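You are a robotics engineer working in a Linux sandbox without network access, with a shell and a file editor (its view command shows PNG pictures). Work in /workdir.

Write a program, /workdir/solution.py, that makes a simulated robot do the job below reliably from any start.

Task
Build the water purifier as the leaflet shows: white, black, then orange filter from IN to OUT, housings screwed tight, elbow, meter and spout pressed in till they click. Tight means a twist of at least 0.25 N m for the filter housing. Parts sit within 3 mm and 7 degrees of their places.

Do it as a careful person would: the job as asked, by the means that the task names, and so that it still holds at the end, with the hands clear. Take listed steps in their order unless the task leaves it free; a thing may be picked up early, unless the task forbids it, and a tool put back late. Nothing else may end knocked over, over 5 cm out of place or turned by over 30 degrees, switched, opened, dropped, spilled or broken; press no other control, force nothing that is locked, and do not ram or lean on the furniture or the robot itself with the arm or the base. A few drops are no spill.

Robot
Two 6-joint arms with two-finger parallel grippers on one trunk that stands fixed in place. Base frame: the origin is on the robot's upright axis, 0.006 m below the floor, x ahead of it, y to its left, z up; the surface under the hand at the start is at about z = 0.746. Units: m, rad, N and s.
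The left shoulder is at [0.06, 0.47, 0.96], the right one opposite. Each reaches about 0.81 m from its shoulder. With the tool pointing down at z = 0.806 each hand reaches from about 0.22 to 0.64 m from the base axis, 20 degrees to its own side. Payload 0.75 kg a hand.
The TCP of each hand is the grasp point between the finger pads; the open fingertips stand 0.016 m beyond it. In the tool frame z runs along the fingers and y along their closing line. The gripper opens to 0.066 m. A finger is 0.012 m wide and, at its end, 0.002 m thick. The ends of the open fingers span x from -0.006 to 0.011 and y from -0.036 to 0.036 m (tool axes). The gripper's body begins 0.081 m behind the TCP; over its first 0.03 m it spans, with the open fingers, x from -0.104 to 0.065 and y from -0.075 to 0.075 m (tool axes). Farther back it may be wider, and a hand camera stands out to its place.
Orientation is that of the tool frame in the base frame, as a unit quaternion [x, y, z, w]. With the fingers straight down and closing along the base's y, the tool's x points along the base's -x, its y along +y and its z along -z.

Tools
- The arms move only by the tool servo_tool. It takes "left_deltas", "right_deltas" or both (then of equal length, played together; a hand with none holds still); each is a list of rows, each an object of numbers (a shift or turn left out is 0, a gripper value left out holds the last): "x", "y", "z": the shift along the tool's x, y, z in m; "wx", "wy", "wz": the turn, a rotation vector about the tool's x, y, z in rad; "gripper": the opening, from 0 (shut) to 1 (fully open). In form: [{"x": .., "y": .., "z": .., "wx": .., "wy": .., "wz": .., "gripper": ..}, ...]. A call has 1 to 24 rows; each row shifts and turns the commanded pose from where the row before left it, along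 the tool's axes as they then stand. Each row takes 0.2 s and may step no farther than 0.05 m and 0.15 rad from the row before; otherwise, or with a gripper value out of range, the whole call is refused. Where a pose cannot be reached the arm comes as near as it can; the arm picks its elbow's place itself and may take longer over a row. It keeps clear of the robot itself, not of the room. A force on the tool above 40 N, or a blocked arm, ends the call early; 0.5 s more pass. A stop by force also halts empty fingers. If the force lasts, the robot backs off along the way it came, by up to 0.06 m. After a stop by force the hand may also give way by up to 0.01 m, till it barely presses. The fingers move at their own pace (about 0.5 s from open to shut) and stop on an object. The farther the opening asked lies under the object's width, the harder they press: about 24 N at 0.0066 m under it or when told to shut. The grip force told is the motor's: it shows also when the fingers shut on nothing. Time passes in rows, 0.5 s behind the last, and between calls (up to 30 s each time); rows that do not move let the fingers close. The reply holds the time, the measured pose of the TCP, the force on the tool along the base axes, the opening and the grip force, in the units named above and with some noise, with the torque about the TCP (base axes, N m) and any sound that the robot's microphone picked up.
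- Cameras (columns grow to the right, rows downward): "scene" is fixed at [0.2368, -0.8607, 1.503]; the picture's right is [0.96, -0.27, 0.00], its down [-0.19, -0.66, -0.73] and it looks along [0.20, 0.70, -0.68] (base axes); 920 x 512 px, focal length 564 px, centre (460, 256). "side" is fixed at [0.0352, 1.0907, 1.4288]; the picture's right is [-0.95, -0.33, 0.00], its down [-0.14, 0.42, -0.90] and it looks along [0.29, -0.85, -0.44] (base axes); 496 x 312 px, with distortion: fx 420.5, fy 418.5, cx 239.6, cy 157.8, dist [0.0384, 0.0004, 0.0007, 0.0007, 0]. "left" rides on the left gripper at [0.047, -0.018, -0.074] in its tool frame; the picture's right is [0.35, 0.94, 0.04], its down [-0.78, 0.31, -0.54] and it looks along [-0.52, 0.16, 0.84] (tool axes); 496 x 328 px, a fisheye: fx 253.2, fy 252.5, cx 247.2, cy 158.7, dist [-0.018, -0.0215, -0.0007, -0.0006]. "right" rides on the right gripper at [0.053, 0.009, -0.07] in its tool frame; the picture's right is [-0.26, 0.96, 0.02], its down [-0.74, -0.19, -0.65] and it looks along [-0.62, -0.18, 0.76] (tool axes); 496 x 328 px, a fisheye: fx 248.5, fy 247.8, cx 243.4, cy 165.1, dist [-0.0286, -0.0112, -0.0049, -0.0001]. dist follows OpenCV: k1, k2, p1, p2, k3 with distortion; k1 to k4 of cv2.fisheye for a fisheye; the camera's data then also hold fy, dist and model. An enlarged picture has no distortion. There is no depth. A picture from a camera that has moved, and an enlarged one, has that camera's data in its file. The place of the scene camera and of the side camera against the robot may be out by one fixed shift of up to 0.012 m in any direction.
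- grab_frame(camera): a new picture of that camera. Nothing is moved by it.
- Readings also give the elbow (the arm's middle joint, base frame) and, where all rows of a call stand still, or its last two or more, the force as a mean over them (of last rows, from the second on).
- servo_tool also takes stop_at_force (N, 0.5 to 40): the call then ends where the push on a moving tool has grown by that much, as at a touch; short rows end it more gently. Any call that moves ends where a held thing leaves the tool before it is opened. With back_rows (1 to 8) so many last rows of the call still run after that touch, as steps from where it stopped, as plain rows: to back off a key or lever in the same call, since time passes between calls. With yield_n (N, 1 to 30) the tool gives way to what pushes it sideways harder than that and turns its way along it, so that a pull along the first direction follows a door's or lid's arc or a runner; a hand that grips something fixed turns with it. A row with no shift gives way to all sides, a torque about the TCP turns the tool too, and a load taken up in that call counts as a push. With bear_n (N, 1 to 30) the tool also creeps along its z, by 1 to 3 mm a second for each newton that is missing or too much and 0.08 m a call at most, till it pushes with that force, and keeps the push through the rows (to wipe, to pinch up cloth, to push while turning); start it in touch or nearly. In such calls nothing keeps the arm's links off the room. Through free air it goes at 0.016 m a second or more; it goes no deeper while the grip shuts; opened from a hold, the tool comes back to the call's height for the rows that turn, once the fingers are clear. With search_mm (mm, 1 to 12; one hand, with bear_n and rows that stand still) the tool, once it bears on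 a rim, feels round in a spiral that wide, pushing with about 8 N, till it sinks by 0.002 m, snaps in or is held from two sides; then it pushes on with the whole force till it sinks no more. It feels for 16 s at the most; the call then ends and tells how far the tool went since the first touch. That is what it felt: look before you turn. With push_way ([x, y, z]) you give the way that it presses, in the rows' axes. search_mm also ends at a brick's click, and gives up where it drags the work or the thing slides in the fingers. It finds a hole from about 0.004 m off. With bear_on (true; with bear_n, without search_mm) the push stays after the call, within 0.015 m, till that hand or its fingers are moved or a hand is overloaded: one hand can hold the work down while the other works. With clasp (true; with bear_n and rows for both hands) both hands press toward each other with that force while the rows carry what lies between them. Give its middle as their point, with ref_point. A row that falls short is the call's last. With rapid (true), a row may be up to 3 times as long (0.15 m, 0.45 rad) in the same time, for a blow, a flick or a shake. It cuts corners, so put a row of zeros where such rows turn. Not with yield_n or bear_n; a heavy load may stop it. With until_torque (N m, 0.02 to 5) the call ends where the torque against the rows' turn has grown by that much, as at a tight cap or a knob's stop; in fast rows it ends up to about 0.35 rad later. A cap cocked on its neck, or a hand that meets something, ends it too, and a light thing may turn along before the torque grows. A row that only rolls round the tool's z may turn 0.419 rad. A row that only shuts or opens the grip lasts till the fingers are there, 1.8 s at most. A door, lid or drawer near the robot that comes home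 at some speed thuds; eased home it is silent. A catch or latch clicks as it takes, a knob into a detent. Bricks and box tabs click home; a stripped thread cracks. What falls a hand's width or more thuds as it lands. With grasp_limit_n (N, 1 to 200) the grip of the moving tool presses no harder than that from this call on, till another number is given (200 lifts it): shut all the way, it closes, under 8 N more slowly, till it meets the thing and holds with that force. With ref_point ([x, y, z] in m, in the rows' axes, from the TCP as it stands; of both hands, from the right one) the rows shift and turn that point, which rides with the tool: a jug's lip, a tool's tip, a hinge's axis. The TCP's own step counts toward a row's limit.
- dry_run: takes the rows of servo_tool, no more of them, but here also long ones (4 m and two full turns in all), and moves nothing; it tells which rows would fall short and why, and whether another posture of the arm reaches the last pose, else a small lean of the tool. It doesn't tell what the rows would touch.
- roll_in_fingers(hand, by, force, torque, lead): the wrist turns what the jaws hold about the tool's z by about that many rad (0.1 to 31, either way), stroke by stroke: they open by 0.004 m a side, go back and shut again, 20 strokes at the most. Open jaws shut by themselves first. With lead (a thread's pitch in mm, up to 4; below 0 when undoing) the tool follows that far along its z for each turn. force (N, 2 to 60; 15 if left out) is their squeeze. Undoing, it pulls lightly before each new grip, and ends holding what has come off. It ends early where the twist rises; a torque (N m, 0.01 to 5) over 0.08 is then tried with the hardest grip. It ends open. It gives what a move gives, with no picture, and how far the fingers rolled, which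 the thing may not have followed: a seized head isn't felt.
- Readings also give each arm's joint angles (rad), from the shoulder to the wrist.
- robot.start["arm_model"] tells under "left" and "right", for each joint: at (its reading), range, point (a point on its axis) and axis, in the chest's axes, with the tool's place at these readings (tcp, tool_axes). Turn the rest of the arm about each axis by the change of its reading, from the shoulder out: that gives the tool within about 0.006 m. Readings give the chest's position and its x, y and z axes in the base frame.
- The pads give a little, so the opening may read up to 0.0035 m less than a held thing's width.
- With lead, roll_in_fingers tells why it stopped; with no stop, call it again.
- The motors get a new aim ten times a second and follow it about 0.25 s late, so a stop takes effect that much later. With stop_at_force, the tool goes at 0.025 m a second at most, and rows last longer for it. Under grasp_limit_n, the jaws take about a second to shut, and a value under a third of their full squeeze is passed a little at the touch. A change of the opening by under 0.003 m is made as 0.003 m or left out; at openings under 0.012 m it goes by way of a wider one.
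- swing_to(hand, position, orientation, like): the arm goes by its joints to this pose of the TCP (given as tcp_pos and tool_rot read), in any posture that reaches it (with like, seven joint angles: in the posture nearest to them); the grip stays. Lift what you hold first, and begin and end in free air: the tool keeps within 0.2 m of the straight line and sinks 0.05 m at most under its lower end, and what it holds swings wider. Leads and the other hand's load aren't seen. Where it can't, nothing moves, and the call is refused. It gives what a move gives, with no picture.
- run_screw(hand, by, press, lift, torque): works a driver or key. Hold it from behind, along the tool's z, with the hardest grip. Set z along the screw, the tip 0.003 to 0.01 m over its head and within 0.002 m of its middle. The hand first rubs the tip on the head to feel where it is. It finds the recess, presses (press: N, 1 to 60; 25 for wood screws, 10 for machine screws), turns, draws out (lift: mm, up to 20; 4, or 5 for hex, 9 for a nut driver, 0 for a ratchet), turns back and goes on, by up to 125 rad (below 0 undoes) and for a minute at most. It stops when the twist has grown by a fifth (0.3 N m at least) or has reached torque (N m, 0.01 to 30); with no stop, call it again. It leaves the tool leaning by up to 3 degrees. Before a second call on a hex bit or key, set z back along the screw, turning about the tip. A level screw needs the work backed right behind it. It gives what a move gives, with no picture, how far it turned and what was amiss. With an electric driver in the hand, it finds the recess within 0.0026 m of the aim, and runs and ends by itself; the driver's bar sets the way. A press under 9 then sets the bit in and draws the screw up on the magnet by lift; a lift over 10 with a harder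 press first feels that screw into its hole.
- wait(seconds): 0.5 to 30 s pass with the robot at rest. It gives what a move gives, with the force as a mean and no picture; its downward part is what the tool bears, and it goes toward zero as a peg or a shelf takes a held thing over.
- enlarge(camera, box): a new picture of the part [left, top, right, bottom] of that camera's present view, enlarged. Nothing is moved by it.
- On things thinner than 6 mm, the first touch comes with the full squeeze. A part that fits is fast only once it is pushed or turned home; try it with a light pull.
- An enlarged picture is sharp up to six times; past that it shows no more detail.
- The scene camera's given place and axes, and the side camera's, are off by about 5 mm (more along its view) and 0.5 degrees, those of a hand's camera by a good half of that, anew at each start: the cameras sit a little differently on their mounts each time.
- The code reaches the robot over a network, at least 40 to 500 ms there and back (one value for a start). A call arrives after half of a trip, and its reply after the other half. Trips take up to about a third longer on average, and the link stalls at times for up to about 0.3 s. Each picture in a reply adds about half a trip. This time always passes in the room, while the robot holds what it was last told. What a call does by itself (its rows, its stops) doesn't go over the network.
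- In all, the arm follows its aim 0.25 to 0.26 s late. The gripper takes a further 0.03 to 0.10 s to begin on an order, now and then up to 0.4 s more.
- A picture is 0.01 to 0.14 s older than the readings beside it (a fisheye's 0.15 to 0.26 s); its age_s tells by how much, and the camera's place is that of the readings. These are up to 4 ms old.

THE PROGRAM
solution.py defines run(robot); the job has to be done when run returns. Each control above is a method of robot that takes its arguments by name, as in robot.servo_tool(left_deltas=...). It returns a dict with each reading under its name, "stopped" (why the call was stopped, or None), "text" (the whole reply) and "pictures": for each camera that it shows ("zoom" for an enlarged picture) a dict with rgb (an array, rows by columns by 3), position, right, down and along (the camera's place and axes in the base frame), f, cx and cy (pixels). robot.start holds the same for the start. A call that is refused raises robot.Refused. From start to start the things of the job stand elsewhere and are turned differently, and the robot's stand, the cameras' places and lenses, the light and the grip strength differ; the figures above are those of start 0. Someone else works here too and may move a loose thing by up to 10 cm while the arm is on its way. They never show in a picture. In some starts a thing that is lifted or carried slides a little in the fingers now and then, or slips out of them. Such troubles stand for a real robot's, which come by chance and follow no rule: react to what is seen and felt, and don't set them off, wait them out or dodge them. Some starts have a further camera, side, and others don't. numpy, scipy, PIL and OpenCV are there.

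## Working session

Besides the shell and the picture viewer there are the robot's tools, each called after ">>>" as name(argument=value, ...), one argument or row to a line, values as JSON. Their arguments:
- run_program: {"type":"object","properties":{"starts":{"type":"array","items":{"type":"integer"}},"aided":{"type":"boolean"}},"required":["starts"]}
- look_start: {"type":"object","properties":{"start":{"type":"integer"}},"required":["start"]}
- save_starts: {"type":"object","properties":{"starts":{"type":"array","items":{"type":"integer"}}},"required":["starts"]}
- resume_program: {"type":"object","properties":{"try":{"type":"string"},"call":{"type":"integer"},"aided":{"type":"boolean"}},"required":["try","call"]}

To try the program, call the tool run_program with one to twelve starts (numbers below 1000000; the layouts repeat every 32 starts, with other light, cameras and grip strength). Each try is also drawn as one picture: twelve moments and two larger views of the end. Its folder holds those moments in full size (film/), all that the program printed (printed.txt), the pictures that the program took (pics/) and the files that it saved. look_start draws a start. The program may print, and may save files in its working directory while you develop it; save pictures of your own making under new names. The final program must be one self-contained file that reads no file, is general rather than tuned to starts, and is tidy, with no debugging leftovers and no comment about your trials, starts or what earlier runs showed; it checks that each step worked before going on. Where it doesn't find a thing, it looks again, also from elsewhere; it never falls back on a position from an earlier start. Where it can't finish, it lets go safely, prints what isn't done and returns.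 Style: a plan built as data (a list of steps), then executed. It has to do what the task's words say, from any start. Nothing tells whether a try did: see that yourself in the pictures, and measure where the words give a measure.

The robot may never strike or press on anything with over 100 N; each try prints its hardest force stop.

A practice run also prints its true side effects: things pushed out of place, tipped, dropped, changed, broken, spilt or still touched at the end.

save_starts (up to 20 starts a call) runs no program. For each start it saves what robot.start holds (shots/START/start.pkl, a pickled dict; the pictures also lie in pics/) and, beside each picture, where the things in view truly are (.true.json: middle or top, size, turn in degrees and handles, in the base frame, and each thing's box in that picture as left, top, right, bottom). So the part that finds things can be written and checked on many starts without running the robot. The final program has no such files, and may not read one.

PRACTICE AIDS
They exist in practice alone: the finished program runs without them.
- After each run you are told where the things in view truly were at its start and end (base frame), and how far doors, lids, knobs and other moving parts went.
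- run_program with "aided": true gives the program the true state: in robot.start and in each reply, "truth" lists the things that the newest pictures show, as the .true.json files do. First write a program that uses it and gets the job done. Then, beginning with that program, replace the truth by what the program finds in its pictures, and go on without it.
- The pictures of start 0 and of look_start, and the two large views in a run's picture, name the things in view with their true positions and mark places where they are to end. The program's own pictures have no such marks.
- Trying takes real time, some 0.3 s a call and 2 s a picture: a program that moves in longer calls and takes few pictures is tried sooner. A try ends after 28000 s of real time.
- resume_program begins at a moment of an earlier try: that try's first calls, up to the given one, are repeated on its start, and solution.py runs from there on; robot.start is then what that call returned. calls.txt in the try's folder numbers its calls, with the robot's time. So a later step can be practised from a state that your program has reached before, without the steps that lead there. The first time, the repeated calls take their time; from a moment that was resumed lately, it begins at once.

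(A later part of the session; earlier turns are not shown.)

```bash
cd /workdir && cat src/h_plan.py && cat src/e_world.py && grep -n "spout" src/c_models.py
```

```text
# ---------------------------------------------------------------------------------------------------- planning

def strain(q):
    """How hard postures are on an arm: nothing well within its joints' ranges, endless beyond them."""
    room = np.minimum(q - LOWEST, HIGHEST - q)
    return np.where(room.min(-1) < 0, np.inf, (ramp(-room / (0.3, 0.33, 0.55, 0.5, 0.35, 0.3), -1, 0) ** 2).sum(-1))


def gaps_to(shape, place, middles, radii):
    """How far the balls stay from the shape, if that is less than 4 cm."""
    local = apply(inverse(place), middles)
    near = np.linalg.norm(local - shape.bounds[0], axis=-1) - radii < shape.bounds[1] + 0.04
    gaps = np.full(near.shape, 0.04)
    gaps[near] = np.minimum(shape.distance(local[near]) - np.broadcast_to(radii, near.shape)[near], 0.04)
    return gaps


def clearances(cell, middles, radii, ignored=()):
    """How far the balls stay from the robot's stand, the wall, the table and the things on it."""
    gaps = np.minimum(middles[..., 2] - cell.table.pose[2, 3], WORK_AREA[1, 0] - middles[..., 0]) - radii
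    gaps = np.minimum(gaps, gaps_to(stand_shape(), pose(), middles, radii))
    for thing in cell.known:
        if thing not in ignored:
            gaps = np.minimum(gaps, gaps_to(thing.shape, thing.pose, middles, radii))
    return gaps


def retreats(side, q):
    """Postures that lead away from this one: up, back along the tool, aside, and up about the shoulder."""
    start, postures = tool_at(side, q), [q]
    shifts = [rise * Z - back * start[:3, 2] for rise, back
              in ((0.04, 0), (0.09, 0), (0.15, 0), (0.22, 0), (0.015, 0.04), (0.07, 0.07), (0.14, 0.12))]
    for shift in shifts + [0.04 * (Z + way) for way in (X, Y, -X, -Y)]:
        wrist = apply(start, -HAND_LENGTH * Z) + shift - SHOULDERS[side]
        tool = shifted(start, shift - unit(wrist) * max(norm(wrist) - 0.6, 0))
        postures.append(np.clip(posture(side, tool), np.minimum(LOWEST, q), np.maximum(HIGHEST, q)))
    return postures + [angles - (0, 0.25, 0, 0, 0, 0) for angles in postures[:8:2]]


def paced(side, corners, pace):
    """Postures a row apart along the corners, which start and end gently."""
    dense = np.vstack([np.linspace(a, b, 20, endpoint=False) for a, b in zip(corners, corners[1:])] + [corners[-1]])
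    tools = tool_at(side, dense)
    steps = np.maximum(step_size(tools[:-1], tools[1:]), np.abs(np.diff(dense, axis=0)).max(1) / 0.2)
    lengths = np.r_[0, np.cumsum(steps)]
    rows = np.arange(int(lengths[-1] / pace) + 3)
    speeds = np.minimum(np.minimum((rows + 1) / 2, (rows[::-1] + 0.5) / 2.5), 1)
    marks = np.cumsum(speeds) / speeds.sum() * lengths[-1]
    return np.stack([np.interp(marks, lengths, angles) for angles in dense.T], -1)


def straight(arm, start, end, hand):
    """The postures, if any, in which the hand, at that frame on a guide, takes the guide straight from start to end."""
    twist, shares = twist_between(start, end), np.linspace(0, 1, int(step_size(start, end) / 0.3) + 2)
    path = arm.posture(np.array([nudged(start, twist * share) for share in shares]) @ hand)
    return path[1:] if np.abs(np.diff(path, axis=0)).max() < 0.6 else None


def free_turn(cell, arm, thing, hand, width, stop):
    """The postures, if any, that turn a part within the stop that it stands in, and keep clear of everything."""
    path = straight(arm, thing.pose, shifted(stop.pose, stop.offset(thing)[2] * Z), hand)
    if path is None:
        return None
    gaps = clearances(cell, *arm.balls(path, width, apply(inverse(hand), thing.shape.skin)), [thing])
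    return path if (gaps > np.minimum(gaps[[0, -1]].min(0), 0.01) - 3 * MM).all() else None


def route(cell, arm, goal, pace):
    """The postures of a way to the goal that keeps the arm and its load clear of everything; a tight way is slow."""
    load = apply(arm.load.local, arm.load.shape.skin) if arm.load else None
    nodes = np.array(retreats(arm.side, arm.q) + retreats(arm.side, goal)[::-1])
    ends, radii = arm.balls(nodes[[0, -1]], arm.opening, load)
    end_gaps = clearances(cell, ends, radii, [arm.load]).min(1)

    def shortfall(a, b):
        middles = arm.balls(paced(arm.side, [a, b], 0.4), arm.opening, load)[0]
        gaps = clearances(cell, middles, radii, [arm.load]).min(1)
        moves = np.linalg.norm(middles[:, None] - ends, axis=-1).max(-1)
        wanted = np.minimum((end_gaps - 2 * MM + 0.12 * moves).min(1), 0.035)
        narrow = gaps < np.minimum(wanted, 0.4 * wanted + MM)
        return np.where(gaps < np.minimum(wanted, 3 * MM), np.inf, np.maximum(wanted - gaps, 0) + 0.1 * narrow).max()

    tools, shortfalls = tool_at(arm.side, nodes), {}
    costs = 1 + np.maximum(step_size(tools[:, None], tools), np.abs(nodes[:, None] - nodes).max(-1) / 0.2)
    while True:
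        trail, chain = dijkstra(costs, indices=0, return_predecessors=True)[1], [len(nodes) - 1]
        while trail[chain[0]] >= 0:
            chain.insert(0, trail[chain[0]])
        if chain[0]:
            raise Trouble("no free way for the arm")
        unchecked = [edge for edge in itertools.pairwise(chain) if edge not in shortfalls]
        if not unchecked:
            tightness = max(shortfalls[edge] for edge in itertools.pairwise(chain)) / 0.01
            return paced(arm.side, nodes[chain], pace / min(1 + tightness, 5))
        for edge in unchecked:
            shortfalls[edge] = shortfall(*nodes[list(edge)])
            costs[edge] += 1.5 * shortfalls[edge] / MM


def parking(cell, arm):
    """A posture beside the table in which the arm hides little of it from the fixed cameras."""
    spots = np.stack(np.meshgrid(np.linspace(0.25, 0.8, 12), np.linspace(-0.65, 0.55, 25), TABLE_HEIGHT), -1)

    def hidden_share(q, name):
        eye = cell.cameras[name].pose[:3, 3]
        return arm_shape(arm.side, q).hides(spots.reshape(-1, 3), eye, 0.02).mean()

    headings = spin(2, np.arange(60, 111, 10) * DEG * (1 if arm.side == "left" else -1))
    postures = posture(arm.side, frames(SHOULDERS[arm.side] + headings @ (0.25, 0, 0.14), headings @ turn(np.pi * Y)))
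    weights = {name: 1 if name == "scene" else 0.4 for name in cell.fixed_cameras}
    costs = [0.01 * abs(q[0]) + sum(weight * hidden_share(q, name) for name, weight in weights.items())
             for q in postures]
    return postures[np.argmin(costs)]


def viewpoints(cell, arm, point, count, across=None):
    """Postures, each as unlike the others as may be, from which the hand's camera faces the point.

    A flat thing's turn shows best from above and aslant: across is the normal of its plane."""
    random, outward = np.random.default_rng(1), yaw_of(point - SHOULDERS[arm.side])
    rotations = (spin(2, outward + random.uniform(-0.9, 0.9, 900)) @ spin(1, np.pi - random.uniform(-0.2, 0.9, 900))
                 @ spin(2, random.uniform(-np.pi, np.pi, 900)))
    lens = arm.camera.local
    rays, ranges = rotations @ unit(lens[:3, 2] - 0.15 * lens[:3, 1]), random.uniform(0.27, 0.42, (900, 1))
    q = posture(arm.side, frames(point - rotations @ lens[:3, 3] - rays * ranges, rotations))
    middles, radii = arm.balls(q, FULL_OPENING)
    fine = (strain(q) < 0.3) & ((middles[..., 2] - radii).min(1) > cell.table.pose[2, 3] + 0.19)
    fine[fine] = clearances(cell, middles[fine], radii).min(1) > 0.039
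    best = fine if across is None else fine & (rays[:, 2] < -0.65) & (np.abs(np.abs(rays @ across) - 0.47) < 0.2)
    q = q[best if best.sum() >= count else fine]
    chosen = list(q[np.argsort(np.abs(q - arm.q).sum(1))[:1]])
    while 0 < len(chosen) < min(count, len(q)):
        unlike = np.linalg.norm((q[:, None] - chosen) * (1, 2, 1.5, 1.2, 1.2, 0.5), axis=2).min(1)
        chosen.append(q[unlike.argmax()])
    return sorted(chosen, key=lambda angles: angles[5])

# -------------------------------------------------------------------------------------------------- kinematics

SHOULDERS = {"left": np.array([0.06, 0.47, 0.96]), "right": np.array([0.06, -0.47, 0.96])}
UPPER_ARM, CRANK, FOREARM, HAND_LENGTH = np.hypot(0.06, 0.3), np.arctan2(0.06, 0.3), 0.3, 0.1997
LOWEST = np.array([-2.9, -1.7, CRANK + 0.16, -2.2, 0.22, -2.95])
HIGHEST = np.array([2.9, 1.205, 2.95, 2.2, 2.12, 2.95])


def spin(axis, angles):
    """Rotation matrices about the y axis (1) or the z axis (2)."""
    matrices = np.zeros(np.shape(angles) + (3, 3))
    i, j = (axis + 1) % 3, (axis + 2) % 3
    matrices[..., axis, axis] = 1
    matrices[..., i, i] = matrices[..., j, j] = np.cos(angles)
    matrices[..., j, i] = np.sin(angles)
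    matrices[..., i, j] = -np.sin(angles)
    return matrices


def frames(positions, rotations):
    shape = np.broadcast_shapes(positions.shape[:-1], rotations.shape[:-2])
    result = np.zeros(shape + (4, 4))
    result[..., :3, :3], result[..., :3, 3], result[..., 3, 3] = rotations, positions, 1
    return result


def links(side, q):
    """The tool's frame, the six joint axes and a point on each, for one posture or many."""
    waist = spin(2, q[..., 0])
    forearm = waist @ spin(1, q[..., 1] + q[..., 2])
    rolled = forearm @ spin(2, q[..., 3])
    tool = rolled @ spin(1, q[..., 4]) @ spin(2, q[..., 5])
    shoulder = SHOULDERS[side] + np.zeros(q.shape[:-1] + (3,))
    elbow = shoulder + UPPER_ARM * (waist @ spin(1, q[..., 1] + CRANK))[..., 2]
    wrist = elbow + FOREARM * forearm[..., 2]
    axes = np.stack([waist[..., 2], waist[..., 1], waist[..., 1], forearm[..., 2], rolled[..., 1], tool[..., 2]], -2)
    points = np.stack([shoulder, shoulder, elbow, wrist, wrist, wrist], -2)
    return frames(wrist + HAND_LENGTH * tool[..., 2], tool), axes, points


def tool_at(side, q):
    return links(side, q)[0]


def joint_rates(side, q):
    """The twist of the tool for a turn of each joint."""
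    tool, axes, points = links(side, q)
    return np.c_[cross(axes, tool[:3, 3] - points), axes].T


def posture(side, tool):
    """The joint angles for one frame of the tool or many; beyond its reach the arm stands straight."""
    wrist = tool[..., :3, 3] - HAND_LENGTH * tool[..., :3, 2] - SHOULDERS[side]
    out, up = np.hypot(wrist[..., 0], wrist[..., 1]), wrist[..., 2]
    bend = np.arccos(np.clip((out ** 2 + up ** 2 - UPPER_ARM ** 2 - FOREARM ** 2) / (2 * UPPER_ARM * FOREARM), -1, 1))
    lean = np.arctan2(out, up) - np.arctan2(FOREARM * np.sin(bend), UPPER_ARM + FOREARM * np.cos(bend))
    waist = np.arctan2(wrist[..., 1], wrist[..., 0])
    rest = spin(1, -lean - bend) @ spin(2, -waist) @ tool[..., :3, :3]
    return np.stack([waist, lean - CRANK, bend + CRANK, np.arctan2(rest[..., 1, 2], rest[..., 0, 2]),
                     np.arccos(np.clip(rest[..., 2, 2], -1, 1)), np.arctan2(rest[..., 2, 1], -rest[..., 2, 0])], -1)


# ------------------------------------------------------------------------------------- the estimate of the world

def spreads(shift, angle):
    """A covariance of a twist, from the spread of its shift (mm) and of its turn (degrees), alike or by axis."""
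    return np.diag(np.square(np.r_[np.ones(3) * shift * MM, np.ones(3) * angle * DEG]))


def both(rotation):
    return np.kron(np.eye(2), rotation)


class Estimate:
    """A Kalman filter over a tree of frames. Each has six errors: a twist in the axes of its parent."""

    def __init__(self):
        self.frames = []
        self.covariance = np.zeros((0, 0))

    def add(self, frame, doubt):
        self.frames.append(frame)
        self.covariance = np.pad(self.covariance, (0, 6))
        self.covariance[-6:, -6:] = doubt
        return slice(len(self.covariance) - 6, len(self.covariance))

    def relation(self, frame, base):
        """The frame's pose in the base, and how its twist there follows from the errors."""
        (place, rates), (origin, base_rates) = frame.locate(), base.locate()
        rates = both(origin[:3, :3].T) @ (rates - lever(place[:3, 3] - origin[:3, 3]) @ base_rates)
        return inverse(origin) @ place, rates

    def doubt(self, frame, base):
        place, rates = self.relation(frame, base)
        return place, rates @ self.covariance @ rates.T

    def update(self, measure, noise, gate=np.inf):
        """Takes in a measurement; measure() gives how far the estimate is off it, and the rates of that."""
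        miss, rates = measure()
        if miss @ np.linalg.solve(rates @ self.covariance @ rates.T + noise, miss) > gate:
            return False
        moved = np.zeros(len(self.covariance))
        for again in (True, False):
            gain = np.linalg.solve(rates @ self.covariance @ rates.T + noise, rates @ self.covariance).T
            step = gain @ (miss + rates @ moved) - moved
            for frame in self.frames:
                if step[frame.index].any():
                    frame.correct(step[frame.index])
            moved += step
            if again:
                miss, rates = measure()
        self.covariance -= gain @ (rates @ self.covariance)
        self.covariance = (self.covariance + self.covariance.T) / 2
        return True

    def take_fit(self, frame, camera, fit, gate):
        """Takes in what a fit tells of the frame's pose in the camera."""
        strengths, ways = np.linalg.eigh(fit.information)
        known = strengths > 1
        rows = (ways[:, known] * np.sqrt(strengths[known])).T
        pull = ways[:, known].T @ fit.pull / np.sqrt(strengths[known])
        depth = np.r_[fit.pose[:3, 3] * (0.002 + 0.2 * MM / fit.extent), np.zeros(3)]
        floor = spreads(0.12, 0.12) + np.outer(depth, depth)

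        def measure():
            place, rates = self.relation(frame, camera)
            return rows @ twist_between(place, fit.pose) + pull, rows @ rates

        return self.update(measure, 9 * np.eye(len(rows)) + rows @ floor @ rows.T, gate)


class Frame:
    """A frame that rides on its parent, or stands in the base frame."""

    def __init__(self, estimate, parent, local, doubt):
        self.estimate, self.parent, self.local = estimate, parent, local
        self.index = estimate.add(self, doubt)

    @property
    def pose(self):
        return self.parent.pose @ self.local if self.parent else self.local

    def locate(self):
        """The pose, and how its twist follows from the errors."""
        origin, rates = self.parent.locate() if self.parent else (pose(), np.zeros((6, len(self.estimate.covariance))))
        place = origin @ self.local
        rates = lever(place[:3, 3] - origin[:3, 3]) @ rates
        rates[:, self.index] += both(origin[:3, :3])
        return place, rates

    def correct(self, error):
        self.local = nudged(self.local, error)

    def loosen(self, doubt):
        self.estimate.covariance[self.index, self.index] += doubt

    def fade(self, kept):
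        self.estimate.covariance[self.index] *= kept
        self.estimate.covariance[:, self.index] *= kept

    def set(self, parent, local, doubt):
        """Forgets what was known and takes this place on the parent."""
        self.parent, self.local = parent, local
        self.fade(0)
        self.loosen(doubt)

    def hand_over(self, parent, offset=np.eye(4)):
        """Rides on that parent from here on, moved only by the offset, which is given in its own axes."""
        place, rates = self.estimate.relation(self, parent)
        self.local, rates = place @ offset, lever(place[:3, :3] @ offset[:3, 3]) @ rates
        self.parent, covariance = parent, self.estimate.covariance
        covariance[self.index] = rates @ covariance
        covariance[:, self.index] = covariance @ rates.T


class Joints:
    """An arm's chain of joints, whose true angles differ from their readings by unknown offsets."""

    def __init__(self, estimate, side):
        self.estimate, self.side = estimate, side
        self.read, self.offsets = np.zeros(6), np.zeros(6)
        self.index = estimate.add(self, np.diag(np.square(np.array([1.2, 1.2, 1.5, 3, 3, 3]) * DEG)))

    @property
    def angles(self):
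        return self.read + self.offsets

    @property
    def pose(self):
        return tool_at(self.side, self.angles)

    def locate(self):
        rates = np.zeros((6, len(self.estimate.covariance)))
        rates[:, self.index] = joint_rates(self.side, self.angles)
        return self.pose, rates

    def correct(self, error):
        self.offsets = self.offsets + error
111:def spout_shape():
219:    "spout": Kind(spout_shape(), (Y, -Y), (Y, -Y), SPOUT_GRIPS),
```

```bash
cd /workdir && sed -n 95,135p src/c_models.py && sed -n 185,228p src/c_models.py && sed -n 95,150p src/g_cell.py && cat src/f_arm.py | sed -n 1,172p
```

```text
    return np.c_[radius * (1 - np.cos(angles)), 0 * angles, height + radius * np.sin(angles)]


def elbow_shape():
    shape = Shape(2.0)
    shape.colour = "green"
    shape.drum(6.1, 0, 16.8, rims=(True, False))
    shape.drum(9.5, 16.8, 23.8)
    shape.drum(8.5, 23.8, 32.2, rims=(False, False))
    shape.pipe(bend(8.5, 32.2, np.pi / 2, 9), 8.5)
    shape.drum(8.5, 8.5, 20.3, (0, 0, 40.7), X, rims=(False, True))
    shape.colour = "white"
    shape.drum(7, 20.3, 24.4, (0, 0, 40.7), X, rims=(False, True))
    return shape


def spout_shape():
    shape = Shape(2.5)
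    shape.drum(6, 0, 17, rims=(True, False))
    shape.drum(9.5, 17, 24)
    shape.drum(5.9, 24, 84.1, rims=(False, False))
    shape.pipe(bend(24.9, 84.1, np.pi, 25), 5.9)
    shape.drum(5.9, 69.1, 84.1, (49.8, 0, 0), rims=(True, False))
    return shape


def housing_shape():
    shape = Shape(3.5)
    shape.drum(28.5, 16, 100, rims=(False, False))
    shape.colour = "blue"
    shape.drum(29.4, 0, 16)
    shape.circle((0, 0, 0), 26.4)
    shape.drum(29.3, 100, 120)
    shape.face(26.3, 123, 3)
    return shape


def holder_shape():
    shape = Shape(3.0)
    shape.colour = "wood"
    shape.block((-22, 22), (-85, 85), (0, 5))
FINGER = np.array([(8.45, 0, 16.3), (-1.55, 0, 16.3), (8.45, 1.4, 16.3), (-1.55, 1.4, 16.3), (-18.3, 4.7, -29.7),
                   (14.5, 15.3, -14.7), (19.6, 7, -40), (19, 26, -40), (-21, 6, -40), (-21, 14, -40)])

# A place for the fingers: the point between the pads (mm), the width there, how far that point lies from the
# fingertips, how much it is disliked, the way that the fingers close (None: any way across the part's axis), and the
# height on the part that fingers from above must not pass.
Grip = namedtuple("Grip", "point width bite cost closing floor", defaults=(0, None, None))
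# A kind of thing: what points down as it stands or lies, the likeliest first; the ways in which it may be put down;
# whether it is round; and the poses, in its own frame, in which it looks much the same.
Kind = namedtuple("Kind", "shape downs relays grips round twins", defaults=((-Z,), (), (), False, ()))

FILTER_GRIPS = (Grip((0, 0, 83), 38.5, 10), Grip((0, 0, 65), 38, 10, 0.4))
HOUSING_GRIPS = (Grip((0, 0, 110), 58.6, 10), Grip((0, 0, 85), 57, 10, 0.2), Grip((0, 0, 110), 58.6, 5, 0.8),
                 Grip((0, 0, 35), 57, 5, 1.2), Grip((0, 0, 9), 58.6, 6, 1.5))
PLUG_GRIPS = (Grip((0, 0, 13), 24, 3, floor=9.5),)
INSERT_GRIPS = (Grip((0, 0, 13.5), 12, 4, floor=8),)
ELBOW_GRIPS = (Grip((8, 0, 36.5), 33, 3.5, 0, X), Grip((0, 0, 32), 17, 6, 0, Y))
SPOUT_GRIPS = (Grip((0, 0, 33), 11.8, 6, floor=25.5), Grip((0, 0, 50), 11.8, 6, 0.6), Grip((0, 0, 76), 11.8, 8, 1.2))
ELBOW_DOWNS = (Y - 0.05 * Z, -Y - 0.05 * Z)
ELBOW_TWINS = [pose(0.0407 * Z, turn(np.pi * unit(axis))) @ pose(-0.0407 * Z) for axis in (X, Z, X - Z)]
UPENDED = turn(np.pi * X)
KINDS = {
    "manifold": Kind(manifold_shape()),
    "leaflet": Kind(leaflet_shape()),
    "holder": Kind(holder_shape()),
    "rack": Kind(rack_shape()),
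    "ring": Kind(ring_shape(), (-Z,), (-Z,), (Grip((0, 27.3, 2.5), 5, 2.5, floor=0),), True),
    **{f"{colour} filter": Kind(filter_shape(colour), (-Z, X), (-Z,), FILTER_GRIPS, True) for colour in BOSSES},
    "plug": Kind(plug_shape(), (-Z, Z, X - 0.55 * Z, X), (-Z,), PLUG_GRIPS, True, (pose(0.017 * Z, UPENDED),)),
    "housing": Kind(housing_shape(), (X, -Z, Z), (-Z, X), HOUSING_GRIPS, True, (pose(0.123 * Z, UPENDED),)),
    "strainer": Kind(insert_shape("grey", shiny=True), (-Z, X), (-Z,), INSERT_GRIPS, True),
    "restrictor": Kind(insert_shape("purple"), (-Z, X), (-Z,), INSERT_GRIPS, True),
    "meter": Kind(meter_shape(), (-Z, Z, X - 0.48 * Z, X), (-Z,), (Grip((0, 0, 34), 38, 7),), True),
    "elbow": Kind(elbow_shape(), ELBOW_DOWNS, ELBOW_DOWNS, ELBOW_GRIPS, False, ELBOW_TWINS),
    "spout": Kind(spout_shape(), (Y, -Y), (Y, -Y), SPOUT_GRIPS),
}


def resting(shape, down):
    """The pose of a shape that rests on the plane z = 0 with its middle over the origin."""
    rotation = turn_onto(unit(down), -Z)
    middle = rotation @ shape.bounds[0] * (abs(down[2]) < 1)
    lowest = min([(corners @ rotation[2]).min() for corners, _ in shape.hulls] or [(shape.skin @ rotation[2]).min()])
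    return pose((-middle[0], -middle[1], -lowest), rotation)
        return [thing for thing in self.things if thing.parent]

    @property
    def missing(self):
        return [thing for thing in self.things if not thing.parent and thing.name in PARTS]

    @property
    def loose(self):
        return [thing for thing in self.known if thing.parent is self.table and thing.name in PARTS]

    def named(self, name):
        return [thing for thing in self.things if thing.name == name]

    def arm_with(self, thing):
        return next((arm for arm in self.arms.values() if arm.load is thing), None)

    @contextlib.contextmanager
    def without(self, things):
        """Leaves these loose things out of account for a while."""
        for thing in things:
            thing.parent = None
        try:
            yield
        finally:
            for thing in things:
                thing.parent = self.table

    def mark_ground(self):
        """The table is known to lie at least between the things that stand on it."""
        self.ground = ConvexHull([thing.middle[:2] for thing in self.known if thing is not self.leaflet])

    def read(self, reply):
        for side, arm in self.arms.items():
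            arm.read(arm.tool_in(reply))
            arm.opening = reply[f"{side}_opening"]

    def enlarge(self, name, low, high):
        size = np.array(self.lenses[name]["rgb"].shape[1::-1])
        low, high = np.maximum(low, 0), np.minimum(high, size)
        if (high - low).min() < 16:
            return None
        picture = self.robot.enlarge(camera=name, box=[int(edge) for edge in (*low, *high)])["pictures"]["zoom"]
        if name in HANDS:
            self.arms[name].read(picture_pose(picture) @ inverse(self.arms[name].mount))
        return picture

    def photo(self, name, point, radius):
        """A view of the ball round the point, or None if that camera does not face it."""
        lens, (x, y, z) = self.lenses[name], apply(inverse(self.cameras[name].pose), point)
        if z < 0.02:
            return None
        off = np.arctan2(np.hypot(x, y), z) if lens.get("model") == "fisheye" else np.hypot(x, y) / z
        pixel = lens["f"] * off * unit((x, y)) + (lens["cx"], lens["cy"])
        half = np.clip(lens["f"] * np.arctan(radius / norm((x, y, z))), 20, 170)
        picture = self.enlarge(name, pixel - half, pixel + half)
        return picture and View(picture, self.cameras[name])

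# -------------------------------------------------------------------------------------------------------- arms

FULL_OPENING = 66 * MM
SLACK = spreads(0.4, 0.15)
FRICTION = np.array([2, 12.5, 8, 2.5, 4, 2.5]) * 1e-3
STIFFNESS = np.array([200.0, 285, 270, 75, 56, 9])
JITTER = spreads(0.6, 0.16)
ROW_KEYS = ("x", "y", "z", "wx", "wy", "wz")
# Balls that cover the gripper's body: x, y, z and radius in the tool's frame, in mm.
BODY = np.array([(x, y, -97, 18) for x in (-19, 19) for y in (-30, 0, 30)]
                + [(x, y, -96, 17) for x in (-10, 10) for y in (-60, 60)]
                + [(0, 0, -130, 32), (0, 0, -165, 32), (0, 0, -200, 38), (-42, 0, -122, 18)]
                + [(x, y, z, 17) for x, z in ((-66, -108), (-88, -98), (-78, -126), (-97, -114)) for y in (-9, 9)])


def sag(side, q):
    """By how much the motors' aims must lie off a posture to bear the arm's weight."""
    tool, axes, points = links(side, q)
    middle = tool[..., None, :3, 3] - 0.1 * tool[..., None, :3, 2]
    lags = (axes * cross(middle - points, Z)).sum(-1) * (0, 0.026, 0.024, 0.11, 0.06, 0)
    lags[..., 1] += 0.04 * (axes[..., 1, :] * cross(points[..., 2, :] - points[..., 1, :], Z)).sum(-1)
    return lags


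def finger_balls(opening):
    """Balls that cover both fingers: mere points on the blades, larger ones behind."""
    balls = [(-9, 17, -60, 13), (9, 17, -60, 13)]
    for back in (0, 4, 9, 15, 22, 31, 40, 48, 56):
        near, far, thick = 8.45 + 0.2 * back, -1.55 - 0.365 * back, 1.4 + 0.45 * back
        balls += [(x, y, 16.3 - back, 0) for x, share in ((near, 1), ((near + far) / 2, 0.8), (far, 0.6))
                  for y in (0.1 * back, share * thick)]
    balls = np.array(balls) * MM + (0, opening / 2, 0, 0)
    return np.vstack([balls, balls * (1, -1, 1, 1)])


def arm_shape(side, q):
    """The bulk of an arm without its fingers, in the base frame."""
    shape, (tool, _, points) = Shape(), links(side, q)
    shape.rod(points[1] / MM - 200 * Z, points[1] / MM, 60)
    for a, b in zip(points[1:4], [*points[2:4], apply(tool, -0.1 * Z)]):
        shape.rod(a / MM, b / MM, 36)
    for box in (((-30, 30), (-75, 75), (-112, -81)), ((-105, -30), (-24, 24), (-135, -88)),
                ((-20, 20), (-55, 55), (-81, -40)), ((20, 68), (-22, 22), (-95, -68))):
        shape.hull(apply(tool, np.array(list(itertools.product(*box))) * MM) / MM)
    return shape


@functools.cache
def stand_shape():
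    """The robot's platform and the feet of its arms, in the base frame."""
    shape = Shape()
    shape.hull(list(itertools.product((-300, 190), (-620, 620), (700, 850))))
    for shoulder in SHOULDERS.values():
        shape.rod(shoulder / MM - 200 * Z, shoulder / MM + 40 * Z, 85)
    return shape


def step_size(a, b):
    """The size of the steps between frames, in rows at full pace."""
    cosine = ((a[..., :3, :3] * b[..., :3, :3]).sum((-1, -2)) - 1) / 2
    return np.maximum(np.linalg.norm(a[..., :3, 3] - b[..., :3, 3], axis=-1) / 0.048,
                      np.arccos(np.clip(cosine, -1, 1)) / 0.145)


class Drive:
    """Learns how far an arm's joints trail their aims, and aims so that they arrive."""

    def __init__(self, side, q):
        self.side = side
        self.command = tool_at(side, q + sag(side, q))
        self.bias, self.friction, self.way = np.zeros(6), FRICTION.copy(), np.zeros(6)
        self.covariance = np.diag(np.square(np.r_[np.full(6, 3e-3), 0.25 * FRICTION, np.zeros(6)]))
        self.lose_command(q)

    def lose_command(self, q):
        """The commanded pose is known only roughly, as at the start or after a stop."""
        self.command, self.way = tool_at(self.side, q + sag(self.side, q)), np.zeros(6)
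        self.doubt_command(spreads(6, 1))

    def doubt_command(self, doubt):
        to_origin = lever(-self.command[:3, 3])
        self.covariance[12:, 12:] += to_origin @ doubt @ to_origin.T

    def rows(self, q, path, push):
        """The rows that take the joints from q through the postures, with a downward push of the tool."""
        rows = []
        for before, goal in zip([q] + list(path), path):
            self.way = np.where(np.abs(goal - before) > 0.7e-3, np.sign(goal - before), self.way)
            aim = goal + sag(self.side, goal) + self.bias + self.friction * self.way
            target = tool_at(self.side, aim - joint_rates(self.side, goal)[2] * push / STIFFNESS)
            twist, count = twist_between(self.command, target), int(step_size(self.command, target)) + 1
            for _ in range(count):
                local = both(self.command[:3, :3].T) @ twist / count
                rows.append(dict(zip(ROW_KEYS, local.round(6).tolist())))
                self.command = nudged(self.command, twist / count)
        return rows

    def learn(self, before, q):
        """Takes in where the joints came to rest after a move, unless something must have held the tool up."""
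        travel = min(0.03 + np.abs(q - before).sum(), 1)
        self.covariance[:6, :6] += np.diag(np.square(1e-3 * np.array([1, 3, 2.5, 2, 2, 1.5]))) * travel
        rates = joint_rates(self.side, q)
        miss = twist_between(tool_at(self.side, q + sag(self.side, q) + self.bias + self.friction * self.way),
                             self.command)
        slopes = np.c_[rates, rates * self.way, -lever(self.command[:3, 3])]
        noise = JITTER + rates @ np.diag(np.square(self.friction * (1.12 - np.abs(self.way)))) @ rates.T
        spread = slopes @ self.covariance @ slopes.T + noise
        excess = np.abs(miss[:3]) - 4 * np.sqrt(np.diag(spread)[:3])
        if excess.max() > 0.01 or (miss[2] < 0 and excess[2] > 2.5 * MM):
            self.doubt_command(spreads(norm(miss[:3]) / MM, norm(miss[3:]) / DEG))
            return False
        gain = np.linalg.solve(spread, slopes @ self.covariance).T
        step = gain @ miss
        self.covariance -= gain @ slopes @ self.covariance
        self.bias += step[:6]
        self.friction = np.clip(self.friction + step[6:12], 0.3 * FRICTION, 2.5 * FRICTION)
        self.command = nudged(self.command, step[12:], np.zeros(3))
        return True


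class Arm:
    """One arm. Its postures are the true joint angles, as far as they are known. Its work is the part that it last
    went for, its way out the opening and the shift that free its fingers; it shuns the frames of the hand at which
    something went wrong."""

    def __init__(self, estimate, side, start):
        self.side, self.work, self.load, self.opening = side, None, None, FULL_OPENING
        self.way_out, self.shunned, self.tries_with_load = None, [], 0
        self.joints = Joints(estimate, side)
        self.wrist = Frame(estimate, self.joints, pose(), SLACK)
        self.hand = Frame(estimate, self.wrist, pose(), spreads(0.5, 0.2))
        tool = self.tool_in(start)
        self.joints.read = posture(side, tool)
        self.mount = inverse(tool) @ picture_pose(start["pictures"][side])
        self.camera = Frame(estimate, self.wrist, self.mount, spreads(3.5, 0.4))
        self.drive = Drive(side, self.joints.read)
        lens = self.mount[:3, 3] - 0.009 * self.mount[:3, 2]
        self.body = np.vstack([BODY * MM, np.r_[lens, 0.016], np.r_[lens * (0.65, 1, 1.15), 0.012]])

    @property
    def q(self):
        return self.joints.angles

    def tool_in(self, reply):
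        return pose(reply[f"{self.side}_tcp_pos"], Rotation.from_quat(reply[f"{self.side}_tool_rot"]).as_matrix())

    def read(self, tool):
        """Takes in a reading of the tool's pose; what was learnt of the arm's slack holds only nearby."""
        q = posture(self.side, tool)
        kept = np.exp(-np.abs(q - self.joints.read).sum() / 0.8)
        self.joints.read = q
        self.wrist.local = nudged(pose(), kept * twist_between(pose(), self.wrist.local))
        self.wrist.fade(kept)
        self.wrist.loosen((1 - kept ** 2) * SLACK)

    def posture(self, hand):
        return posture(self.side, hand @ inverse(self.wrist.local @ self.hand.local))

    def balls(self, q, opening, load=None):
        """The middles of balls that cover the forearm, the gripper and points of a load, and their radii."""
        tool, _, points = links(self.side, q)
        local = np.vstack([finger_balls(opening), self.body] + ([] if load is None else [np.c_[load, 0 * load[:, 0]]]))
        middles = local[:, :3] @ np.swapaxes(tool[..., :3, :3], -1, -2) + tool[..., None, :3, 3]
        shares = np.linspace(0.15, 1, 6)[:, None]
        forearm = points[..., None, 3, :] * (1 - shares) + points[..., None, 2, :] * shares
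        return np.concatenate([middles, forearm], -2), np.r_[local[:, 3], np.full(len(shares), 0.036)]

    def screens(self, own_view):
        """The shapes with which the arm hides things, and their poses."""
        fingers = (fingers_shape(round(self.opening / MM)), self.hand.pose)
        return [fingers] if own_view else [fingers, (arm_shape(self.side, self.q), pose())]
```

```bash
cd /workdir && python - <<'E'
import glob,re,numpy as np
n=0
for f in sorted(glob.glob('runs/0[2-4]*_*/log.txt')):
    if f[5:8]<'024': continue
    cur=None
    for l in open(f):
        if ' LEG ' in l: cur=l.split()[3]
        if 'INHAND spout' in l:
            n+=1; v=np.array(l.split('[')[1].split(']')[0].split(),float)
            if np.abs(v[:3]).max()>2.5 or np.abs(v[3:]).max()>4: print(f[5:17],l.strip()[:90])
        if cur=='spout' and 'TROUBLE' in l and f[5:8]!='042': print(f[5:17],l.strip()[:100])
print(n)
E
echo; python - <<'E'
import glob,re,numpy as np,collections
c=collections.Counter(); big=[]
for f in sorted(glob.glob('/workdir/runs/03[3-9]_*/log.txt')):
    for l in open(f):
        if 'INHAND' in l:
            v=np.array(l.split('[')[1].split(']')[0].split(),float); name=l.split('INHAND')[1].split('[')[0].strip(); c[name]+=1
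            if np.abs(v[:3]).max()>3 or np.abs(v[3:]).max()>5: big.append((f[14:26],l.split()[0],name,v))
print(c)
for b in big[:40]: print(*b)
E
```

```text
024_start2/l 115  140.8   INHAND spout [-0.9  1.3  3.4 -2.5 -1.6  0.7]
024_start2/l 120  146.1   INHAND spout [ 0.2  0.8 -3.2  0.8  0.9 -0.5]
024_start2/l 215  284.5   INHAND spout [-0.8 -1.6 19.   0.2 -1.2 -0.7]
024_start2/l 573  749.7 TROUBLE the spout did not get home
024_start2/l 910 1178.6 TROUBLE the spout did not get home
024_start2/l 1244 1606.0 TROUBLE the spout did not get home
024_start2/l 1330 1710.5 TROUBLE something held the right arm up
025_start2/l 121  145.8   INHAND spout [-0.   1.4 -4.7  2.7 -1.   0.5]
025_start2/l 128  154.4 TROUBLE the spout did not go down into its place
025_start2/l 226  292.8   INHAND spout [ 0.9  0.4  2.9 -0.4  3.3 -0.6]
025_start2/l 232  295.7   INHAND spout [ 0.6 -0.4  3.7 -0.4  1.6  0. ]
025_start3/l 102  172.9   INHAND spout [-0.7 -0.6  2.8 -0.5  0.7  0.5]
025_start3/l 197  340.1   INHAND spout [ 2.  -0.8  1.   1.   4.3  0.2]
026_start1/l 1158 1739.7   INHAND spout [ 2.8 -0.6  0.1 -0.  -2.8  0.7]
026_start32/ 1104 1699.7 TROUBLE the spout is not where it was
026_start9/l 1255 1692.0 TROUBLE the spout is not where it was
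027_start21/ 1103 1562.1   INHAND spout [-1.   2.6  4.2  0.3 -1.3 -1.8]
027_start21/ 1109 1567.2   INHAND spout [ 0.1 -0.2 -3.4 -0.1 -0.2 -1.1]
032_start27/ 1054 1547.0 TROUBLE the spout is not where it was
032_start31/ 1028 1661.4   INHAND spout [ 1.   3.4  1.  -1.7  0.3  0.6]
032_start31/ 1034 1667.3   INHAND spout [-0.7 -3.1 -1.4  1.5 -0.3 -1.3]
033_start47/ 968 1381.4   INHAND spout [ 0.1 -3.1  1.5  2.  -0.  -0.2]
033_start47/ 973 1388.8   INHAND spout [ 0.  -0.7  4.8  1.9  0.2 -0.6]
035_start0/l 1366 2143.3   INHAND spout [-0.2 -0.2  4.4  0.8 -0.3  0.1]
037_start100 1843 2816.7 TROUBLE the spout did not get home
037_start100 2110 3251.5 TROUBLE the spout did not get home
037_start100 2374 3681.7 TROUBLE the spout did not get home
037_start100 2640 4112.9 TROUBLE the spout did not get home
037_start100 2909 4548.9 TROUBLE the spout did not get home
037_start100 3173 4980.9 TROUBLE the spout did not get home
037_start100 3440 5424.6 TROUBLE the spout did not get home
037_start92/ 1124 1677.0   INHAND spout [-0.5  0.3  3.7 -2.6  0.1 -0.2]
037_start95/ 1090 1949.7   INHAND spout [ 2.6 -0.2  0.3  0.1  1.6  0.2]
038_start109 1152 1767.5 TROUBLE the meter was not found
038_start109 1211 1845.2 TROUBLE the meter was not found
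038_start109 1269 1924.8 TROUBLE the meter was not found
038_start109 1329 2004.8 TROUBLE the meter was not found
038_start109 1392 2084.5 TROUBLE the meter was not found
038_start109 1451 2162.8 TROUBLE the meter was not found
038_start109 1510 2239.8 TROUBLE the meter was not found
038_start111 1147 1907.0 TROUBLE the spout sits askew and does not come out again
038_start111 1191 1972.5   INHAND spout [-2.6  1.2  1.7  0.4  1.8 -0.2]
038_start111 1197 1975.8   INHAND spout [ 1.3 -0.5  4.7  0.2 -0.1 -0.3]
038_start138 1154 1933.8   INHAND spout [-1.1 -3.5 -1.   3.6 -1.2 -0.5]
039_start115 1154 1598.2   INHAND spout [ 0.1  0.3 -2.6 -0.6  0.5  0. ]
039_start118 1192 1801.4 TROUBLE the spout did not go down into its place
039_start118 1196 1804.9   INHAND spout [ 0.5  0.1 15.  -1.1  1.5  0.8]
042_start111 208  344.4   INHAND spout [ 0.8 -0.4 15.5 -0.8  1.6  0.9]
042_start111 421  694.8   INHAND spout [  2.   -2.2  -7.1  -2.8 -21.6  -0.5]
042_start112 124  210.0   INHAND spout [-0.2  2.6  1.  -1.8  0.  -0.1]
042_start112 229  410.3   INHAND spout [ 0.4 -1.1  2.3  4.7  3.   1.5]
042_start112 235  417.3   INHAND spout [ 0.7 -0.6  7.   1.   1.3 -0.1]
042_start112 479  904.8   INHAND spout [-2.4 -0.3 21.2  7.4 -2.  -0.2]
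042_start112 485  909.0   INHAND spout [  6.6 -12.3   8.1   0.    1.7  -0.6]
042_start117 103  155.7   INHAND spout [-0.7 -0.2  3.   0.6 -0.9  0.7]
042_start118 262  337.6   INHAND spout [ 0.3 -0.5 12.9  1.3  9.9 -0.1]
042_start118 310  404.6   INHAND spout [ 2.6  0.2 -0.3 -0.6  3.5 -1.6]
042_start118 405  539.1   INHAND spout [-0.3  0.1  5.9 -0.7  5.  -0.5]
219

Counter({'housing': 473, 'plug': 380, 'ring': 256, 'meter': 107, 'white filter': 106, 'black filter': 100, 'strainer': 100, 'restrictor': 90, 'elbow': 88, 'spout': 86, 'orange filter': 82})
033_start47/ 662 housing [-0.1 -0.1  3.1 -0.4  0.1 -0. ]
033_start47/ 968 spout [ 0.1 -3.1  1.5  2.  -0.  -0.2]
033_start47/ 973 spout [ 0.  -0.7  4.8  1.9  0.2 -0.6]
034_start0/l 418 white filter [-0.3 -0.   3.6 -0.4  0.6 -0. ]
034_start0/l 629 plug [ 0.2 -1.4 -1.   3.8  0.9  6.8]
034_start0/l 1115 housing [-14.5  -8.3  -2.6   0.1   0.1   0.1]
034_start3/l 823 plug [ 0.4 -0.4 -3.6  1.  -5.1  4.1]
034_start3/l 829 plug [ 2.7  1.1  6.1 -4.4 18.  -3.5]
034_start3/l 837 plug [ 3.1 -1.1  1.5  5.8 14.1  2.9]
034_start5/l 643 plug [-0.   1.2 -0.5  0.1  0.2 -8. ]
034_start9/l 874 plug [-0.1  0.2  5.7 -3.7 -1.1 -1. ]
035_start0/l 679 housing [ 0.2  0.   4.2 -0.1  1.1 -0. ]
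035_start0/l 957 housing [ 0.9  0.2  4.7  0.5 -0.  -0. ]
035_start0/l 961 housing [-0.2 -0.1  3.3  0.1 -0.3  0. ]
035_start0/l 1366 spout [-0.2 -0.2  4.4  0.8 -0.3  0.1]
035_start3/l 562 orange filter [-0.   0.2  4.2  0.3  0.2 -0. ]
037_start102 427 housing [-0.2  0.2  0.7 -0.1  5.4 -0.1]
037_start106 98 ring [-3.1  2.2 -0.8 -0.4 -0.2  1.4]
037_start106 129 ring [-3.3  1.7 -0.2 -1.2 -0.5  4.3]
037_start106 268 black filter [-0.1 -0.5  3.1  2.8  0.9 -0. ]
037_start106 352 plug [ 0.6  0.9 -1.4 -5.3  2.   0. ]
037_start92/ 107 ring [-3.1  2.1  0.6 -1.2  0.6  4.1]
037_start92/ 1080 meter [-0.4  2.2 -1.1 -5.2  1.3  2.4]
037_start92/ 1124 spout [-0.5  0.3  3.7 -2.6  0.1 -0.2]
037_start95/ 406 housing [-1.   0.2  3.4  0.7  3.   0. ]
038_start111 311 plug [ 0.3 -0.3  4.2  1.3  1.2 -0. ]
038_start111 1197 spout [ 1.3 -0.5  4.7  0.2 -0.1 -0.3]
038_start113 385 orange filter [ 0.1 -0.   7.6 -0.  -0.4 -0. ]
038_start138 1154 spout [-1.1 -3.5 -1.   3.6 -1.2 -0.5]
039_start114 128 ring [-3.2  3.1 -0.2 -1.1  0.7  3.9]
039_start117 622 housing [0.1 0.  4.1 0.8 2.6 0. ]
039_start118 1196 spout [ 0.5  0.1 15.  -1.1  1.5  0.8]
039_start132 334 plug [-0.2 -0.   4.   0.   0.1  0. ]
039_start132 482 housing [ 0.4 -0.   0.4 -0.1  5.4 -0.1]
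```

```bash
cd /workdir && cat > tools/inhand.py <<'E'
import glob,re,sys,numpy as np,collections
c=collections.Counter(); ex=collections.defaultdict(list)
for f in sorted(glob.glob('runs/0*_*/log.txt')):
    if f[5:8]<sys.argv[2]: continue
    buf=[]
    for l in open(f):
        p=l.split()
        if len(p)>5 and p[2]=='see' and p[4]==sys.argv[1]: buf.append(('hand' if p[3] in('left','right') else p[3])+':'+p[5][0])
        elif 'INHAND '+sys.argv[1] in l: k=' '.join(buf); c[k]+=1; ex[k].append(f[5:8]+'_'+f[14:].split('/')[0]+':'+p[0]); buf=[]
        elif len(p)>2 and p[2]=='move': buf=[]
for k,n in c.most_common(): print(n,k,*(ex[k][:5] if 'F' in k else []))
E
python tools/inhand.py spout 026; echo; python tools/inhand.py elbow 026
```

```text
100 hand:T
66 scene:T side:T hand:T
20 side:T hand:T
3 scene:T hand:T
2 scene:F side:F hand:T 042_111:421 042_118:253
1 scene:T hand:F 026_32:1139
1 scene:F side:T hand:T 039_118:1185
1 hand:F hand:F 042_111:412
1 side:F hand:T 042_112:468
1 scene:T side:F hand:T 042_112:485

88 hand:T
49 scene:T side:T hand:T
9 scene:T hand:T
6 side:T hand:T
2 scene:T side:F hand:T 026_10:964 026_10:981
1 scene:F side:F hand:T 026_10:947
```

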